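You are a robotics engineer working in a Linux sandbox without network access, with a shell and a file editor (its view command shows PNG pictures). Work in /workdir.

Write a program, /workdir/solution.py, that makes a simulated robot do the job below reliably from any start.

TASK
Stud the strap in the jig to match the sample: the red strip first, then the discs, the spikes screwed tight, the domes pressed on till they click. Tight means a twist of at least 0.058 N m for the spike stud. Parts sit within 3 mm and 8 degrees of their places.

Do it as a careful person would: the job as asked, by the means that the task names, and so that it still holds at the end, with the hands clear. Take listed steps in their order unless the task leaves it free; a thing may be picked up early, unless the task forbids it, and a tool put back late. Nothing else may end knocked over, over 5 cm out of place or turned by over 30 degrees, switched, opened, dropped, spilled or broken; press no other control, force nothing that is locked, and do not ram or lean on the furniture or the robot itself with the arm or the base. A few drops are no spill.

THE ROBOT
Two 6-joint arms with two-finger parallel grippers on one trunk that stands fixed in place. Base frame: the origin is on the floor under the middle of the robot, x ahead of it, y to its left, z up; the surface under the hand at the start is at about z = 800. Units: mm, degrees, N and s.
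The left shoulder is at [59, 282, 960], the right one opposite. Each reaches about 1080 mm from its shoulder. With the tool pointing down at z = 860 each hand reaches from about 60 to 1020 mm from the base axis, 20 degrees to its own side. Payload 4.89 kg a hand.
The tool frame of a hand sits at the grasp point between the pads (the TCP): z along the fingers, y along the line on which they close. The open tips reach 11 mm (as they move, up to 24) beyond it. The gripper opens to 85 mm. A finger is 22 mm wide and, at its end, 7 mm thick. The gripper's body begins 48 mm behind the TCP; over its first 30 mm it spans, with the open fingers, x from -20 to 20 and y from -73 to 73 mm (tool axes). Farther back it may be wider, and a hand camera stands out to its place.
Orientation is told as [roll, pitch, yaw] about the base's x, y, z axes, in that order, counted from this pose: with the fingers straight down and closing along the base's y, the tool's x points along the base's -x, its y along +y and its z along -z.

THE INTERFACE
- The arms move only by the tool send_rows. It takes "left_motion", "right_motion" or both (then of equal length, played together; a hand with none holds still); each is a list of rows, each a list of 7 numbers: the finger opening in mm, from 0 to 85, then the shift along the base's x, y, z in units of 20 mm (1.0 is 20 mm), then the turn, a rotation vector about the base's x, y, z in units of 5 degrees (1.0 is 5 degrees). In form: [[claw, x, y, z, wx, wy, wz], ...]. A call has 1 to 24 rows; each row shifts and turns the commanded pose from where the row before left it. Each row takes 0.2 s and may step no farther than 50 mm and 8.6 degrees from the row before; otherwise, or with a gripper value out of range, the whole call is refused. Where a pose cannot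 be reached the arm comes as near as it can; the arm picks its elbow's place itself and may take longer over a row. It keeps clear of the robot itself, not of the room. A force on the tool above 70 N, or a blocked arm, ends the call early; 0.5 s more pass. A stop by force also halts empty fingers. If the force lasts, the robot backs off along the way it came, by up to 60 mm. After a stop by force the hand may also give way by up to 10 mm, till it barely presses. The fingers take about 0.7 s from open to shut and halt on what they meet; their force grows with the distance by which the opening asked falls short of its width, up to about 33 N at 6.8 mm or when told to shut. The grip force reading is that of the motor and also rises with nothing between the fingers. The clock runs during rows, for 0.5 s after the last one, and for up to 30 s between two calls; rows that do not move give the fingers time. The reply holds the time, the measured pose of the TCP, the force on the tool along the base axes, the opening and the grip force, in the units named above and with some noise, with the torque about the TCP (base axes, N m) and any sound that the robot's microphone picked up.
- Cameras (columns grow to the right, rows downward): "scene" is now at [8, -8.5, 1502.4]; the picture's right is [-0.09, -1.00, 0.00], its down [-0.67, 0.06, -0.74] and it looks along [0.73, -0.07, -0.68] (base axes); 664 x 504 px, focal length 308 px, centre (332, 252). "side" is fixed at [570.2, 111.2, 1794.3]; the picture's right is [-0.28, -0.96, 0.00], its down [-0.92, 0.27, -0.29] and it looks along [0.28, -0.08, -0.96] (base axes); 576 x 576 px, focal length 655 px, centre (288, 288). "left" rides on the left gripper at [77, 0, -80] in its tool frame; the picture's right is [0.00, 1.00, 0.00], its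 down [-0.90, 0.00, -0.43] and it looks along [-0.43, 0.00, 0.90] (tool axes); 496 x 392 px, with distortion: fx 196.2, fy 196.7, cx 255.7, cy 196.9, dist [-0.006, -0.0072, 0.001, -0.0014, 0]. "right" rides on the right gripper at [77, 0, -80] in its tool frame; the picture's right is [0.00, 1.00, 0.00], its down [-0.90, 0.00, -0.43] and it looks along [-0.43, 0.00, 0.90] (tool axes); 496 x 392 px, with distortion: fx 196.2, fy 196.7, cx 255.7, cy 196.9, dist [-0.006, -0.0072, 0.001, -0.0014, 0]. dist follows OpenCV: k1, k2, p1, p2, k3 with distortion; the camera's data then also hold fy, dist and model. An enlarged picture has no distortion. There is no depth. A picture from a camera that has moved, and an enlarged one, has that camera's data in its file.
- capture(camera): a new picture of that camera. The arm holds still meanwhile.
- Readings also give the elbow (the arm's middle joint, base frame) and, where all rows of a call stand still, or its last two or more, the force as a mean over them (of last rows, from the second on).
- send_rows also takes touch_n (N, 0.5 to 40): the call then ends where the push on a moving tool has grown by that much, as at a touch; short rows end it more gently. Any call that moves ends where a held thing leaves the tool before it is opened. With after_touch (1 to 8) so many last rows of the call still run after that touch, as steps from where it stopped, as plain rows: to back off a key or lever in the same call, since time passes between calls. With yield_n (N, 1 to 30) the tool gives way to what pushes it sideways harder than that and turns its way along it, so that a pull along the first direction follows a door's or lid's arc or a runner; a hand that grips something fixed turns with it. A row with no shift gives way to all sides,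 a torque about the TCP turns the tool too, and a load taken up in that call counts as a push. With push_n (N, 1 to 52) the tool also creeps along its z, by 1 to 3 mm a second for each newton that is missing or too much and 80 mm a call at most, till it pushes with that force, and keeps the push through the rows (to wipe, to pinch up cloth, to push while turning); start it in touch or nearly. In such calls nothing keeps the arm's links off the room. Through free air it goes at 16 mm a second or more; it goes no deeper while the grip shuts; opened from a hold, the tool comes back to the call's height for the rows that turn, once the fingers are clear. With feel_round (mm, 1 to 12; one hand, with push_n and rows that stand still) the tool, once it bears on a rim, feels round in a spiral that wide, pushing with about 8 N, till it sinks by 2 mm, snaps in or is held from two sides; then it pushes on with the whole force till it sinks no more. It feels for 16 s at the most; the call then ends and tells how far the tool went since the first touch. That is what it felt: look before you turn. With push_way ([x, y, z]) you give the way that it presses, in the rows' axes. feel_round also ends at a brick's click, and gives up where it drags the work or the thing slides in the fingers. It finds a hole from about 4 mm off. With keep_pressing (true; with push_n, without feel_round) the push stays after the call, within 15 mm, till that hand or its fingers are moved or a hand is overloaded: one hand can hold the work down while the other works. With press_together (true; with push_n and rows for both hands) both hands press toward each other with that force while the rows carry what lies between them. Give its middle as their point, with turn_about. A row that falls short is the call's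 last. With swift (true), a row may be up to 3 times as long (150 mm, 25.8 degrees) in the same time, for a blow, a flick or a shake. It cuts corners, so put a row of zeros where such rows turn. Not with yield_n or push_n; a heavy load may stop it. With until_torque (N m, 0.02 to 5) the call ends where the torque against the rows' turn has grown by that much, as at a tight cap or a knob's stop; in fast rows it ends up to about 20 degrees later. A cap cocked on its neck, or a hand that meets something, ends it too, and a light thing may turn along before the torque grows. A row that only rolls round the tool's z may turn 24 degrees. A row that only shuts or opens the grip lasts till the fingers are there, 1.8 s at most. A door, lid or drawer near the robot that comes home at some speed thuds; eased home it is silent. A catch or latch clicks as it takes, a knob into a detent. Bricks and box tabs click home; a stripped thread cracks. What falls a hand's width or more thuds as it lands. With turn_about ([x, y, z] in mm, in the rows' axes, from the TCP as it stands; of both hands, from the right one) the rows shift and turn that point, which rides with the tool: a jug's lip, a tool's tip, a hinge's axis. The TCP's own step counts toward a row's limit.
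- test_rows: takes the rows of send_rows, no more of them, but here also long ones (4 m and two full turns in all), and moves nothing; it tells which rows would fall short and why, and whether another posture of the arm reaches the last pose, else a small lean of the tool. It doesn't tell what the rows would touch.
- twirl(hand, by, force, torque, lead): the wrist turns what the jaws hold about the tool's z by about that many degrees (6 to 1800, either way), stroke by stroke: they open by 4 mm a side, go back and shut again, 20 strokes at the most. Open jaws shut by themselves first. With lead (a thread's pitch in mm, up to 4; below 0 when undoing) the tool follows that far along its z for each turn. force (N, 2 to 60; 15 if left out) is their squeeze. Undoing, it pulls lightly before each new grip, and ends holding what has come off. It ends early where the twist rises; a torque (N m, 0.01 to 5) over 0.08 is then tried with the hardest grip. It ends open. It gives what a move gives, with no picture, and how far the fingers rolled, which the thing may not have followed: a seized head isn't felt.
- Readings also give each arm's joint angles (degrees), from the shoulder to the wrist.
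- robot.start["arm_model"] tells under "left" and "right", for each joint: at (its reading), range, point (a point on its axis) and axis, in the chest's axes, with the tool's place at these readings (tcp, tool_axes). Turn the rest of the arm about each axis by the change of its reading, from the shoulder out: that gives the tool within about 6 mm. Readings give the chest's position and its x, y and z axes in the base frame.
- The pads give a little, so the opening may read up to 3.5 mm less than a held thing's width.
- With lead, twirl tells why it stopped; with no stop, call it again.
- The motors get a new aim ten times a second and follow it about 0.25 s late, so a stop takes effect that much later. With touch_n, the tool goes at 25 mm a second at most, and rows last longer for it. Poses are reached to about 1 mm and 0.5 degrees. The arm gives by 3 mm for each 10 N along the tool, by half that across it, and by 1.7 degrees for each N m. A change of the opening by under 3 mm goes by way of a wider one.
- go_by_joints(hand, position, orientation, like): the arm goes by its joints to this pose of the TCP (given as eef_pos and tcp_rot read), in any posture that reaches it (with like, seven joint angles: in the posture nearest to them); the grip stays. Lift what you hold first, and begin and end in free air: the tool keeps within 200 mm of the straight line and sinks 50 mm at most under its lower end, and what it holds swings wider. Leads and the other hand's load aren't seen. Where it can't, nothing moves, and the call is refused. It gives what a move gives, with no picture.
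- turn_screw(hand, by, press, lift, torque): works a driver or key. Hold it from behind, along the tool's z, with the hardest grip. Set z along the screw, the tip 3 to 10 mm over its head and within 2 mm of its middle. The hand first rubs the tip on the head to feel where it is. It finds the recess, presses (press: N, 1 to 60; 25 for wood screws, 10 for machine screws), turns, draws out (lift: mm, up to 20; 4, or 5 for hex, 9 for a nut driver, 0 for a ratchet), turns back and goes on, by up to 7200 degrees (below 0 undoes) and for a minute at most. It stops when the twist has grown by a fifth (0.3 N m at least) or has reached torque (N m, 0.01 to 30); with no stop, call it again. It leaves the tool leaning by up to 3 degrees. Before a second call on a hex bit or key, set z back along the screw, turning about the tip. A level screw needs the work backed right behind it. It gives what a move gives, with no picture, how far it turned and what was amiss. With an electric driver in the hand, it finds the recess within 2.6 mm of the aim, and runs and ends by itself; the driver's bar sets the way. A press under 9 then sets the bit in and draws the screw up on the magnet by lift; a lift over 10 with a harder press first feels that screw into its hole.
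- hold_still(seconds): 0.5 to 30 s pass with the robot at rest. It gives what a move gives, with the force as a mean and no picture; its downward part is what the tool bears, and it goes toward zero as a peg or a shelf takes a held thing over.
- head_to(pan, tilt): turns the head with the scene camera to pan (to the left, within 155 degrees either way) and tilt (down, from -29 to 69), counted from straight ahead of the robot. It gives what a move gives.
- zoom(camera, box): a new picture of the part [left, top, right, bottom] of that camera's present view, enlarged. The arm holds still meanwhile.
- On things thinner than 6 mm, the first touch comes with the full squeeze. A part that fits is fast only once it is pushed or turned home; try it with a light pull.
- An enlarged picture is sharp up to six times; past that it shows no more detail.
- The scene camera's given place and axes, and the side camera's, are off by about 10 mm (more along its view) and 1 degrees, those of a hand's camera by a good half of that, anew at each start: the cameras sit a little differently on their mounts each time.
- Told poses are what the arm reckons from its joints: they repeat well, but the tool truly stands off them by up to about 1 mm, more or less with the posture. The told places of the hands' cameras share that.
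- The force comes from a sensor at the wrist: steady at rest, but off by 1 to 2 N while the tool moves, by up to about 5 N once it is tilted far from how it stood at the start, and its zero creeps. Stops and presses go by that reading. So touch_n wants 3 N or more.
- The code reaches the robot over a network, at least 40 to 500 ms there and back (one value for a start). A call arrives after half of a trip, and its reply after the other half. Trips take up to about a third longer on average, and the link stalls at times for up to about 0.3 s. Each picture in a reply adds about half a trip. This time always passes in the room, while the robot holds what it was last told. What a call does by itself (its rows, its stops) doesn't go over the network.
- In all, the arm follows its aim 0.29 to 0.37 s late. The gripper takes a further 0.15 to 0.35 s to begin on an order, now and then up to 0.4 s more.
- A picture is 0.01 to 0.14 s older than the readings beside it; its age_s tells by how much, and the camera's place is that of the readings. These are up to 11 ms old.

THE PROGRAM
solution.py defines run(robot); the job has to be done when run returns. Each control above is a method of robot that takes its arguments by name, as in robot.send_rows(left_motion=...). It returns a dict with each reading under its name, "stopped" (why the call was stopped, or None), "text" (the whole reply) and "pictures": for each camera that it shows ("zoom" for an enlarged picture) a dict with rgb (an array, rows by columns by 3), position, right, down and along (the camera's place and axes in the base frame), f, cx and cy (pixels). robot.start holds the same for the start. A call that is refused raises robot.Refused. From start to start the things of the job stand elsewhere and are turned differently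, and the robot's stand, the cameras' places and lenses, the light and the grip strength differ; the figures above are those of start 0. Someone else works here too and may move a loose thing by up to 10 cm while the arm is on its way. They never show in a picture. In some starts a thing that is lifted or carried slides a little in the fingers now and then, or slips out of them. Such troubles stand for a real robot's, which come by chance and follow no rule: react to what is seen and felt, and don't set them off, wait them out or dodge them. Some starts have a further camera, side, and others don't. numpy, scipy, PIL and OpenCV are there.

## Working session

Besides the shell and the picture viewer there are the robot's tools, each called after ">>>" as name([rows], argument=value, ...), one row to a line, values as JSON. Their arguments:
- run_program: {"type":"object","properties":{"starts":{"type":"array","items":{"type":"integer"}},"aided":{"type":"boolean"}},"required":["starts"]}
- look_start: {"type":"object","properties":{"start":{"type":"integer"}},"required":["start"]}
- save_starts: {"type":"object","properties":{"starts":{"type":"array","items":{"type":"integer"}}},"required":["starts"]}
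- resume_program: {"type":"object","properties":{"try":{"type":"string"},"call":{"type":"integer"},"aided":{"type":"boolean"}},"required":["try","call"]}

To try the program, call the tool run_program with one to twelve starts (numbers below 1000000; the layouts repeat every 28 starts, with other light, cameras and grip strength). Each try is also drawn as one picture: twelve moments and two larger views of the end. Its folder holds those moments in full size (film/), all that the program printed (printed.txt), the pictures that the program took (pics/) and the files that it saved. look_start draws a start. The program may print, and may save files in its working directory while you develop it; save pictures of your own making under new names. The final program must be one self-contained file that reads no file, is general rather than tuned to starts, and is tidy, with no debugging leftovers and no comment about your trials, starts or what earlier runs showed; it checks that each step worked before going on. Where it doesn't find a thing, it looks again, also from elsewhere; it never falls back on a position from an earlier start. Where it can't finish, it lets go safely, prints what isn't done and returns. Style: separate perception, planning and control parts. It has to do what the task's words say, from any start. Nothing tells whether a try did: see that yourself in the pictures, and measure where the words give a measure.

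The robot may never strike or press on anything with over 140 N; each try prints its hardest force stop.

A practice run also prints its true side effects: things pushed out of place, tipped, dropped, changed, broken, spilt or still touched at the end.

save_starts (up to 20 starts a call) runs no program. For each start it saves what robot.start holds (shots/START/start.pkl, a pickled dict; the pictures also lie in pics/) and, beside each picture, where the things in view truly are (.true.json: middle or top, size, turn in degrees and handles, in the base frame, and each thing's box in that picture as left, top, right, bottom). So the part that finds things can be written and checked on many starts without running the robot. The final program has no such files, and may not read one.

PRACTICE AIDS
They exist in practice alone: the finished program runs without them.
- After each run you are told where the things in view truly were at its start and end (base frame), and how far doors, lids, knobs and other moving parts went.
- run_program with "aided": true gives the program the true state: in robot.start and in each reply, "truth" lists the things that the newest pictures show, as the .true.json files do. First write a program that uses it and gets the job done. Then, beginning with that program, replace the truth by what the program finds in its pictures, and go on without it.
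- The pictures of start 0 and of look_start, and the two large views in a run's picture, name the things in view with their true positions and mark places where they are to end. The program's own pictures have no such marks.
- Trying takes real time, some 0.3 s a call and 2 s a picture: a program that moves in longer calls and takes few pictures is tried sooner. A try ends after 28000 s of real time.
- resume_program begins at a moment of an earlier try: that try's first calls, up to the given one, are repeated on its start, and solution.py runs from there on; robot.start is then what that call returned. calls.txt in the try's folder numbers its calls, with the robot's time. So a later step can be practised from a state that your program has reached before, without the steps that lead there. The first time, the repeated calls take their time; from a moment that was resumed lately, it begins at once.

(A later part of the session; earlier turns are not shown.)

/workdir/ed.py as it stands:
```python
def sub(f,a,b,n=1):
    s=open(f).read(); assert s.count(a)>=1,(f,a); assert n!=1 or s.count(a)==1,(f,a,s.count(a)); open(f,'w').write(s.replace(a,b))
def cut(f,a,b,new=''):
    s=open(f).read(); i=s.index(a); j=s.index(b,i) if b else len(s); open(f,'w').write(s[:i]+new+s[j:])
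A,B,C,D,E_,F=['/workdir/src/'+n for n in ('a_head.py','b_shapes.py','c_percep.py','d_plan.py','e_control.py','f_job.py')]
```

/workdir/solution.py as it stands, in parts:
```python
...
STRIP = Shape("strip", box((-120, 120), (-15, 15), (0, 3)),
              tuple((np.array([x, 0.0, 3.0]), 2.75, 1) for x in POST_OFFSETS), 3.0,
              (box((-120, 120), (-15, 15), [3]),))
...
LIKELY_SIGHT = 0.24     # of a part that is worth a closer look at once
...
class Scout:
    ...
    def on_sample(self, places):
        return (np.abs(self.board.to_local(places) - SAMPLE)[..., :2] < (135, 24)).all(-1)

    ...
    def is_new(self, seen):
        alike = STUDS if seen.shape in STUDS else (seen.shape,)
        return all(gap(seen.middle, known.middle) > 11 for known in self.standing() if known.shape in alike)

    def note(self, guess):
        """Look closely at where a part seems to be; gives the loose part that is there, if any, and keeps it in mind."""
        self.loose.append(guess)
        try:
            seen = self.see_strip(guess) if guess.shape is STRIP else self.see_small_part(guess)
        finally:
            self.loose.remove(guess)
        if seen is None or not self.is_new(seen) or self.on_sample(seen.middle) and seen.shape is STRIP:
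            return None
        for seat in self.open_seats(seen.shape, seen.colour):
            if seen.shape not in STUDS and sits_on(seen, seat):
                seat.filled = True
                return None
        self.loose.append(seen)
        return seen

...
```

```bash
cd /workdir && python3 - <<'EOF'
from ed import *
sub(F, """        if seen is None or not self.is_new(seen) or self.on_sample(seen.middle) and seen.shape is STRIP:
            return None
""", """        if seen is None or not self.is_new(seen):
            return None
        if self.on_sample(seen.middle) and (seen.shape is STRIP or seen.score < LIKELY_SIGHT):
            return None
""")
EOF
./build.sh final && python3 chk.py; diff -r src src_v5; wc -l solution.py; cat src/c_percep.py
```

```text
undefined set()
attrs ['HALF', 'Refused', 'T', 'all', 'any', 'append', 'argmax', 'argmin', 'as_matrix', 'as_rotvec', 'astype', 'clip', 'copy', 'from_euler', 'from_matrix', 'from_rotvec', 'get', 'imag', 'index', 'join', 'max', 'mean', 'min', 'norm', 'prod', 'random', 'real', 'remove', 'reshape', 'solve', 'sort', 'start', 'sum', 'values', 'x']
unused ['__matmul__']
diff -r src/f_job.py src_v5/f_job.py
251,253c251
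<         if seen is None or not self.is_new(seen):
<             return None
<         if self.on_sample(seen.middle) and (seen.shape is STRIP or seen.score < LIKELY_SIGHT):
---
>         if seen is None or not self.is_new(seen) or self.on_sample(seen.middle) and seen.shape is STRIP:
1945 solution.py
# ---------------------------------------------------------------- perception

CLEAR_POST = 0.25       # the least agreement of a bare post


class Picture:
    """A picture without distortion, and where its camera was."""

    def __init__(self, data, mount_error=Pose(np.zeros(3)), height_error=0.0):
        self.rgb = np.ascontiguousarray(data["rgb"][..., :3])
        self.focal = float(data["f"])
        self.centre = np.array([data["cx"], data["cy"]]) - 0.5
        axes = Rotation.from_matrix(np.column_stack([data["right"], data["down"], data["along"]]))
        self.told = Pose(np.array(data["position"], float) - UP * height_error, axes.as_matrix())
        self.camera = self.told @ mount_error
        self._edge_fields = {}

    def project(self, points):
        local = self.camera.to_local(points)
        return local[..., :2] / np.maximum(local[..., 2:], 1.0) * self.focal + self.centre

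    def rays(self, pixels):
        slopes = (pixels - self.centre) / self.focal
        rays = np.concatenate([slopes, np.ones_like(slopes[..., :1])], -1) @ self.camera.axes.T
        return rays / np.linalg.norm(rays, axis=-1, keepdims=True)

    def scale(self, point):
        """Pixels for each mm at a point."""
        return self.focal / max(self.camera.to_local(point)[2], 1.0)

    def contains(self, pixels, margin=0):
        size = np.array(self.rgb.shape[1::-1])
        return np.all((pixels >= margin) & (pixels <= size - 1 - margin), axis=-1)

    def sample(self, pixels, image=None):
        pixels = np.asarray(pixels, np.float32)
        return cv2.remap(self.smooth if image is None else image, pixels[..., 0], pixels[..., 1],
                         cv2.INTER_LINEAR, borderMode=cv2.BORDER_REPLICATE)

    @cached_property
    def smooth(self):
        return cv2.GaussianBlur(self.rgb.astype(np.float32), (0, 0), 0.8)

    def edge_field(self, spread=0.0):
        """Crisp edges as complex numbers: twice their normal's angle, nearly whatever their contrast."""
        spread = round(spread * 2) / 2
        if spread not in self._edge_fields:
            if spread:
                sharp = self.edge_field()
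                blurred = cv2.GaussianBlur(np.dstack([sharp.real, sharp.imag]), (0, 0), spread)
                edges = (blurred[..., 0] + 1j * blurred[..., 1]) * np.hypot(1.0, spread / 1.5)
            else:
                gradient = cv2.Scharr(self.smooth, -1, 1, 0) / 32 + 1j * cv2.Scharr(self.smooth, -1, 0, 1) / 32
                energy = (np.abs(gradient) ** 2).sum(-1)
                edges = (gradient ** 2).sum(-1) / (energy + 2 * cv2.GaussianBlur(energy, (0, 0), 3.5) + 0.3)
            self._edge_fields[spread] = edges.astype(np.complex64)
        return self._edge_fields[spread]

    @cached_property
    def glints(self):
        """How much each pixel, or one next to it, is a small white spot."""
        light = cv2.GaussianBlur(np.log(self.rgb.min(-1).astype(np.float32) + 20), (0, 0), 1.0)
        xx, yy, xy = (cv2.Sobel(light, -1, *order) for order in ((2, 0), (0, 2), (1, 1)))
        return cv2.dilate(-(xx + yy) / 2 - np.hypot((xx - yy) / 2, xy), np.ones((3, 3), np.uint8))


def resample_loop(points, pixels, step):
    """Evenly spaced points of a closed curve, with their normals in the picture."""
    points, pixels = np.vstack([points, points[:1]]), np.vstack([pixels, pixels[:1]])
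    sides = np.diff(pixels, axis=0)
    lengths = np.hypot(*sides.T) + 1e-9
    ends = np.cumsum(lengths)
    count = max(int(ends[-1] / step), 6)
    along = (np.arange(count) + 0.5) * ends[-1] / count
    side = np.searchsorted(ends, along)
    back = ((ends[side] - along) / lengths[side])[:, None]
    return points[side + 1] * (1 - back) + points[side] * back, sides[side, ::-1] * [1, -1] / lengths[side, None]


def outline(shape, pose, picture, step):
    """Points on the edges that a shape shows in a picture (about step mm apart), and their normals."""
    step *= picture.scale(pose.origin)
    loops = []
    for piece in shape.pieces or (shape.hull,):
        points = pose.to_world(piece)
        pixels = picture.project(points)
        order = cv2.convexHull(pixels.astype(np.float32), returnPoints=False)[:, 0]
        loops.append(resample_loop(points[order], pixels[order], step))
    sight = unit(pose.to_local(picture.camera.origin))
    for centre, radius, side in shape.rims:
        if side * sight[2] > 0.3:
            rim = pose.to_world(centre + ring(radius, 0.0, 24))
            loops.append(resample_loop(rim, picture.project(rim), step / 2))
    return tuple(np.vstack(part) for part in zip(*loops))


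def edge_weights(normals):
    """What an edge field is multiplied with to tell how well it agrees with these normals."""
    return ((normals[:, 0] - 1j * normals[:, 1]) ** 2).astype(np.complex64)


def agreement(shape, pose, pictures):
    """For each picture, how much of the outline lies on edges: about 0 by chance, 0.5 at best."""
    scores = []
    for picture in pictures:
        points, normals = outline(shape, pose, picture, 0.7)
        pixels = picture.project(points)
        keep = picture.contains(pixels, 2)
        if keep.sum() < 0.25 * len(keep):
            scores.append(0.0)
            continue
        columns, rows = np.rint(pixels[keep]).astype(int).T
        scores.append(float((picture.edge_field(0.5)[rows, columns] * edge_weights(normals[keep])).real.mean()))
    return np.array(scores)


def agreement_map(shape, pose, pictures, shifts, spread):
    """The mean agreement for many small shifts of one pose, tolerant by spread mm."""
    total = np.zeros(len(shifts))
    middle = shape.middle(pose)
    for picture in pictures:
        points, normals = outline(shape, pose, picture, 2.2 * spread)
        edges = picture.edge_field(spread * picture.scale(middle))
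        offsets = np.rint(picture.project(points) - picture.project(middle)).astype(np.int32)
        centres = np.rint(picture.project(middle + shifts)).astype(np.int32)
        columns, rows = (centres[:, None, k] + offsets[:, k] for k in (0, 1))
        inside = (columns >= 0) & (columns < edges.shape[1]) & (rows >= 0) & (rows < edges.shape[0])
        values = edges.take(rows * edges.shape[1] + columns, mode="clip") * inside
        total += (values @ edge_weights(normals)).real / max(len(points), 1)
    return total / len(pictures)


def nearest_edges(picture, pixels, normals, reach):
    """How far along each normal the nearest clear edge lies (pixels), and how clear it is."""
    steps = np.arange(-np.ceil(reach) - 1.5, np.ceil(reach) + 1.6, 0.5)
    line = pixels[:, None] + steps[None, :, None] * normals[:, None]
    tangents = (normals[:, ::-1] * [1, -1])[:, None]
    profile = sum(picture.sample(line + k * tangents) for k in (-1.2, 0.0, 1.2)) / 3
    slope = np.linalg.norm(profile[:, 2:] - profile[:, :-2], axis=-1)
    before, here, after, offsets = slope[:, :-2], slope[:, 1:-1], slope[:, 2:], steps[2:-2]
    merit = np.sqrt(here) * ((here >= before) & (here > after)) * np.exp(-(offsets / reach) ** 2)
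    best = np.arange(len(pixels)), merit.argmax(1)
    fraction = (before[best] - after[best]) / np.minimum(2 * (before[best] + after[best] - 2 * here[best]), -1e-6)
    clarity = (merit[best] > 0) * here[best] / (here[best] + 3.0)
    return offsets[best[1]] + 0.5 * np.clip(fraction, -0.5, 0.5), clarity


def fit_outline(shape, pose, pictures, freedom, reaches=(1.2, 0.9, 0.7, 0.5, 0.4, 0.3)):
    """Move a pose until its outline lies on the pictures' edges.

    freedom tells how far it may well be off: three shifts (mm) and three turns (degrees).
    """
    stiffness = np.diag(1.0 / np.maximum(freedom, 1e-3) ** 2)
    moved = np.zeros(6)
    for reach in reaches:
        pivot = shape.middle(pose)
        normal_matrix, pull = stiffness.copy(), -stiffness @ moved
        for picture in pictures:
            scale = picture.scale(pivot)
            points, normals = outline(shape, pose, picture, max(0.5, 1.5 / scale))
            pixels = picture.project(points)
            offsets, clarity = nearest_edges(picture, pixels, normals, max(reach * scale, 1.5))
            clarity = clarity * picture.contains(pixels, 4)
            by_shift = np.column_stack([((picture.project(points + 0.1 * axis) - pixels) * normals).sum(1)
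                                        for axis in np.eye(3)]) / (0.1 * scale)
            slopes = np.hstack([by_shift, np.radians(np.cross(points - pivot, by_shift))])
            offsets = offsets / scale
            weights = clarity / (1 + (offsets / (0.5 * reach)) ** 2) / 0.3 ** 2
            normal_matrix += slopes.T @ (slopes * weights[:, None])
            pull += slopes.T @ (weights * offsets)
        step = np.linalg.solve(normal_matrix, pull)
        moved += step
        pose = pose.turned(turn_by(step[3:]), pivot).shifted(step[:3])
    return pose


def grid(half, step, heights=(0.0,)):
    """Shifts that cover a square."""
    line = np.arange(-half, half + 1e-6, step)
    return np.array(list(itertools.product(line, line, heights)))


def rest_axes(shape):
    return [upright(360.0 * k / count, tilt) for tilt, count in REST_POSES[shape] for k in range(count)]


def refine_part(shape, pose, pictures):
    pose = fit_outline(shape, pose, pictures, (2, 2, 1, 8, 8, 15), (1.6, 1.3, 1.0, 0.8, 0.6, 0.5, 0.4, 0.3))
    return Part(shape, pose, float(agreement(shape, pose, pictures).mean()))


def apart(sightings, distance):
    """The best sightings, no two of them closer than the distance."""
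    kept = []
    for sighting in sorted(sightings, key=lambda s: -s.score):
        if all(gap(sighting.middle, other.middle) > distance for other in kept):
            kept.append(sighting)
    return kept


def search_parts(shapes, pictures, centre, half, ground, most):
    """Parts that rest in a square, likeliest first; ground gives the height under points."""
    tiles = int(np.ceil(half / 24))
    reach = half / tiles
    guesses = []
    for offset in grid(half - reach, 2 * reach):
        places = centre + offset + grid(reach, 1.0)
        places[:, 2] = ground(places)
        anchor = np.append((centre + offset)[:2], places[:, 2].mean())
        for shape in shapes:
            for axes in rest_axes(shape):
                pose = shape.resting(anchor, axes)
                scores = agreement_map(shape, pose, pictures, places - anchor, 0.7)
                for _ in range(2):
                    best = scores.argmax()
                    guesses.append(Part(shape, pose.shifted(places[best] - anchor), scores[best]))
                    scores[np.linalg.norm(places - places[best], axis=1) < 10] = -1
    refined = []
    for spot in apart(guesses, 9)[:most]:
        for shape in shapes:
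            rivals = [g for g in guesses if g.shape is shape and gap(g.middle, spot.middle) <= 9]
            rivals.sort(key=lambda g: -g.score)
            standing = [rival for rival in rivals[3:] if rival.pose.tilt < 1.0]
            refined += [refine_part(shape, rival.pose, pictures) for rival in rivals[:3] + standing[:1]]
    return apart(refined, 10)


def search_tips(pictures, centre, half, ground):
    """Upright spikes in a square. They mirror what is around them, but their tips glint in every picture."""
    feet = (centre + grid(half, 0.5)).reshape(-1, int(4 * half) + 1, 3)
    feet[..., 2] = ground(feet)
    views = [(picture, picture.project(feet + UP * SPIKE.height)) for picture in pictures]
    inside = np.array([picture.contains(pixels) for picture, pixels in views])
    glints = np.where(inside, [picture.sample(pixels, picture.glints) for picture, pixels in views], np.inf).min(0)
    glints[inside.sum(0) < 2] = 0.0
    spikes = apart([Part(SPIKE, Pose(foot), glint) for foot, glint in zip(feet[glints > 0.13], glints[glints > 0.13])], 10)
    for spike in spikes:
        spike.score = 0.5 * spike.score + refine_part(SPIKE, spike.pose, pictures).score
    return spikes


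def likeliest(shape, poses, pictures, half, heights):
    """The best of some poses, each shifted all over a square, and how far apart the shifts were."""
    spread = max(half / 12, 0.4)
    shifts = grid(half, spread, heights)
    scores = np.array([agreement_map(shape, pose, pictures, shifts, spread) for pose in poses])
    best, shift = np.unravel_index(scores.argmax(), scores.shape)
    return poses[best].shifted(shifts[shift]), spread


def yawed(pose, angles):
    return [pose.turned(turn(UP, angle), pose.origin) for angle in angles]


def find_near(shape, pose, pictures, half, freedom, yaws=(0.0,), heights=(0.0,)):
    """The shape where it is found within a square around a pose."""
    pose, spread = likeliest(shape, yawed(pose, yaws), pictures, half, heights)
    pose = fit_outline(shape, pose, pictures, freedom, np.geomspace(3 * spread, 0.3, 7))
    return Part(shape, pose, float(agreement(shape, pose, pictures).mean()))


def redness(colours):
    return np.log((colours[..., 0] + 10.0) / (colours[..., 1] + 10.0))


def ends_show(strip, pictures):
    """Whether the red stops at both ends of the strip, which it does not if the pose is one hole off."""
    def red_at(x):
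        points = strip.pose.to_world(box([x], np.linspace(-9, 9, 5), [STRIP.height]))
        seen = [(picture, picture.project(points)[None]) for picture in pictures]
        values = [np.median(redness(picture.sample(pixels))) for picture, pixels in seen if picture.contains(pixels).all()]
        return np.median(values) if values else np.nan

    return all(red_at(114.0 * end) - red_at(126.0 * end) > 0.12 for end in (-1, 1))


def fit_strip(pose, pictures):
    """The strip near a pose, level or propped up along one side."""
    sightings = []
    for roll in (0, 12, -12, 24, -24, 36, -36):
        rolled = Pose(pose.origin, upright(bearing(pose.axes[:, 0])) @ turn(X_AXIS, roll))
        rough = likeliest(STRIP, yawed(rolled, np.arange(-2.4, 2.5, 0.8)), pictures, 15, np.arange(-16, 13, 4))[0]
        sightings.append(find_near(STRIP, rough, pictures, 6, (2, 2, 3, 4, 4, 1), (-0.4, 0, 0.4), (-4, -2, 0, 2, 4)))
        if sightings[-1].score > 0.48:
            break
    return max(sightings, key=lambda strip: strip.score)


def colour_at(points, pictures):
    """The name of the commonest colour at some points."""
    colours = np.vstack([picture.sample(picture.project(points)[None])[0] for picture in pictures])
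    hue, saturation, _ = cv2.cvtColor(colours[None] / 255, cv2.COLOR_RGB2HSV)[0].T
    distances = np.abs((hue[:, None] - list(HUES.values()) + 180) % 360 - 180)
    return list(HUES)[np.bincount(distances.argmin(1), saturation, len(HUES)).argmax()]


def disc_colour(pose, pictures):
    return colour_at(pose.to_world(ring(8.6, DISC.height)), pictures)


def read_post(foot, pictures):
    """The parts that the sample has at one post, from its strip upward."""
    pictures = [picture for picture in pictures if picture.contains(picture.project(foot.origin), 14 * picture.scale(foot.origin))]
    if not pictures:
        raise Setback("the sample was not wholly in view")
    colour, parts = disc_colour(foot, pictures), []
    if colour != "red":
        parts.append(Part(DISC, foot, colour=colour))
        foot = foot.shifted(UP * DISC.height)
    studs = [find_near(shape, foot, pictures, 4, (1, 1, 1, 1, 1, 1)) for shape in STUDS]
    return parts + [max(studs, key=lambda stud: stud.score)]


def plan_view(picture, centre, half, cell):
    """A picture redrawn as seen from above on a level square, and which cells it covers."""
    line = np.arange(-half, half + 1e-6, cell)
    places = centre + np.dstack([*np.meshgrid(line, line), np.zeros((len(line),) * 2)])
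    pixels = picture.project(places)
    blur = max(0.4 * cell * picture.scale(centre), 0.4)
    view = picture.sample(pixels, cv2.GaussianBlur(picture.rgb.astype(np.float32), (0, 0), blur))
    return view, picture.contains(pixels), places


def match_plan(patches, picture, centre, half, cell, headings):
    """Where a plan of coloured patches lies on the level of the centre: its pose and how well it fits."""
    size = np.array(patches[0][2:4])
    view, covered, places = plan_view(picture, centre, half + np.hypot(*size) / 2, cell)
    view[~covered] = np.median(view[covered], axis=0)
    line = np.arange(-np.hypot(*size) // (2 * cell) + 1, np.hypot(*size) // (2 * cell)) * cell
    best = (-1.0, None)
    for heading in headings:
        local = np.dstack(np.meshgrid(line, line)) @ upright(heading)[:2, :2]
        plan, inside = np.zeros((len(line), len(line), 3), np.float32), (np.abs(local) <= size / 2).all(-1)
        for x, y, length, width, colour in patches:
            plan[(np.abs(local - (x, y)) <= (length / 2, width / 2)).all(-1)] = colour
        scores = np.nan_to_num(cv2.matchTemplate(view, plan, cv2.TM_CCOEFF_NORMED, mask=inside.astype(np.float32)), posinf=0)
        _, score, _, (column, row) = cv2.minMaxLoc(scores)
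        if score > best[0]:
            best = score, Pose(places[row + len(line) // 2, column + len(line) // 2], upright(heading))
    return best[1], best[0]


def spot_strip(picture, centre, half, ignore):
    """Where on the level of the centre a bar of the strip's size is reddest against its surroundings."""
    cell = 3.0
    view, covered, places = plan_view(picture, centre, half, cell)
    red, covered = redness(view), covered & ~ignore(places)
    red[~covered] = np.median(red[covered])
    line, best = np.arange(-46, 47) * cell, (-np.inf, None)
    for heading in np.arange(0.0, 180.0, 1.5):
        local = np.abs(np.dstack(np.meshgrid(line, line)) @ upright(heading)[:2, :2])
        inside, bordered = (np.clip((size - local) / cell + 0.5, 0, 1).prod(-1) for size in ((120, 15), (132, 24)))
        border = bordered - inside
        _, score, _, (column, row) = cv2.minMaxLoc(cv2.filter2D(red, -1, inside / inside.sum() - border / border.sum()))
        if score > best[0]:
            best = score, Pose(places[row, column], upright(heading))
    return Part(STRIP, best[1], best[0])


def see_post(picture, foot):
    """The bare post, long or short, that fits best near a foot, or None if that is not in the picture."""
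    if not picture.contains(picture.project(foot.origin + UP * 5), 7 * picture.scale(foot.origin)):
        return None
    return max((find_near(posts([length]), foot, [picture], 2.4, (1, 1, 0.01, 0.01, 0.01, 0.01)) for length in POST_LENGTH.values()),
               key=lambda post: post.score)


def sight_posts(picture, strap):
    """The bare posts that a picture shows near the strap's pose: their middles on the strap, and their pixels."""
    row = posts([np.mean(list(POST_LENGTH.values()))] * len(POST_OFFSETS), POST_OFFSETS)
    sight = picture.rays(np.array(picture.rgb.shape[1::-1]) / 2)
    guesses = [find_near(row, strap.shifted(sight * depth), [picture], 14, (3, 3, 3, 0.05, 0.5, 1), (-1.5, 0, 1.5))
               for depth in range(-15, 16, 5)]
    strap, sightings = max(guesses, key=lambda guess: guess.score).pose, []
    for offset in POST_OFFSETS:
        seen = see_post(picture, strap @ Pose(X_AXIS * offset))
        if seen and seen.score > CLEAR_POST:
            sightings.append((picture, np.array([offset, 0.0, seen.shape.height / 2]), picture.project(seen.middle)))
    return sightings


def centre_on_posts(pictures, strap):
    """The strap's pose, moved by whole pitches so that the row ends where the posts do."""
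    def evidence(offset):
        sightings = filter(None, (see_post(picture, strap @ Pose(X_AXIS * offset)) for picture in pictures))
        scores = [seen.score - CLEAR_POST for seen in sightings]
        return np.mean(scores) if scores else 0.0

    fits = np.convolve([evidence(PITCH * k) for k in range(-4, 5)], np.ones(len(POST_OFFSETS)), "valid")
    return strap @ Pose(X_AXIS * PITCH * (fits.argmax() - 1))


def fit_mount(sightings, strap):
    """How the camera sits off its told place, where on its level the strap is, and by how far each sighting misses."""
    doubts = np.array([5, 5, 8, 0.6, 0.6, 0.6, 20, 20, 3])

    def misses(values):
        error = Pose(values[:3], turn_by(values[3:6]))
        moved = Pose(strap.origin + flat(values[6:8]), upright(bearing(strap.axes[:, 0]) + values[8]))
        offsets = []
        for picture, middle, pixel in sightings:
            picture.camera = picture.told @ error
            offsets.append((picture.project(moved.to_world(middle)) - pixel) / picture.scale(moved.to_world(middle)))
        return error, moved, np.reshape(offsets, (-1, 2))

    best = least_squares(lambda values: np.append(misses(values)[2] / 0.15, values / doubts), np.zeros(9),
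                         loss="soft_l1", x_scale=doubts)
    error, moved, offsets = misses(best.x)
    return error, moved, np.linalg.norm(offsets, axis=1)


def track_posts(pictures, strap):
    """Sightings of the posts by a camera that sits off its told place; each picture helps to read the next."""
    error, sightings = Pose(np.zeros(3)), []
    for picture in pictures:
        picture.camera = picture.told @ error
        sightings += sight_posts(picture, strap)
        error, strap, misses = fit_mount(sightings, strap)
    sightings = [sighting for sighting, miss in zip(sightings, misses) if miss < 0.6]
    if len(sightings) < 2 * len(pictures) or len({id(sighting[0]) for sighting in sightings}) < len(pictures) - 1:
        raise Setback("too few posts were made out to calibrate a camera by")
    return sightings, strap
```

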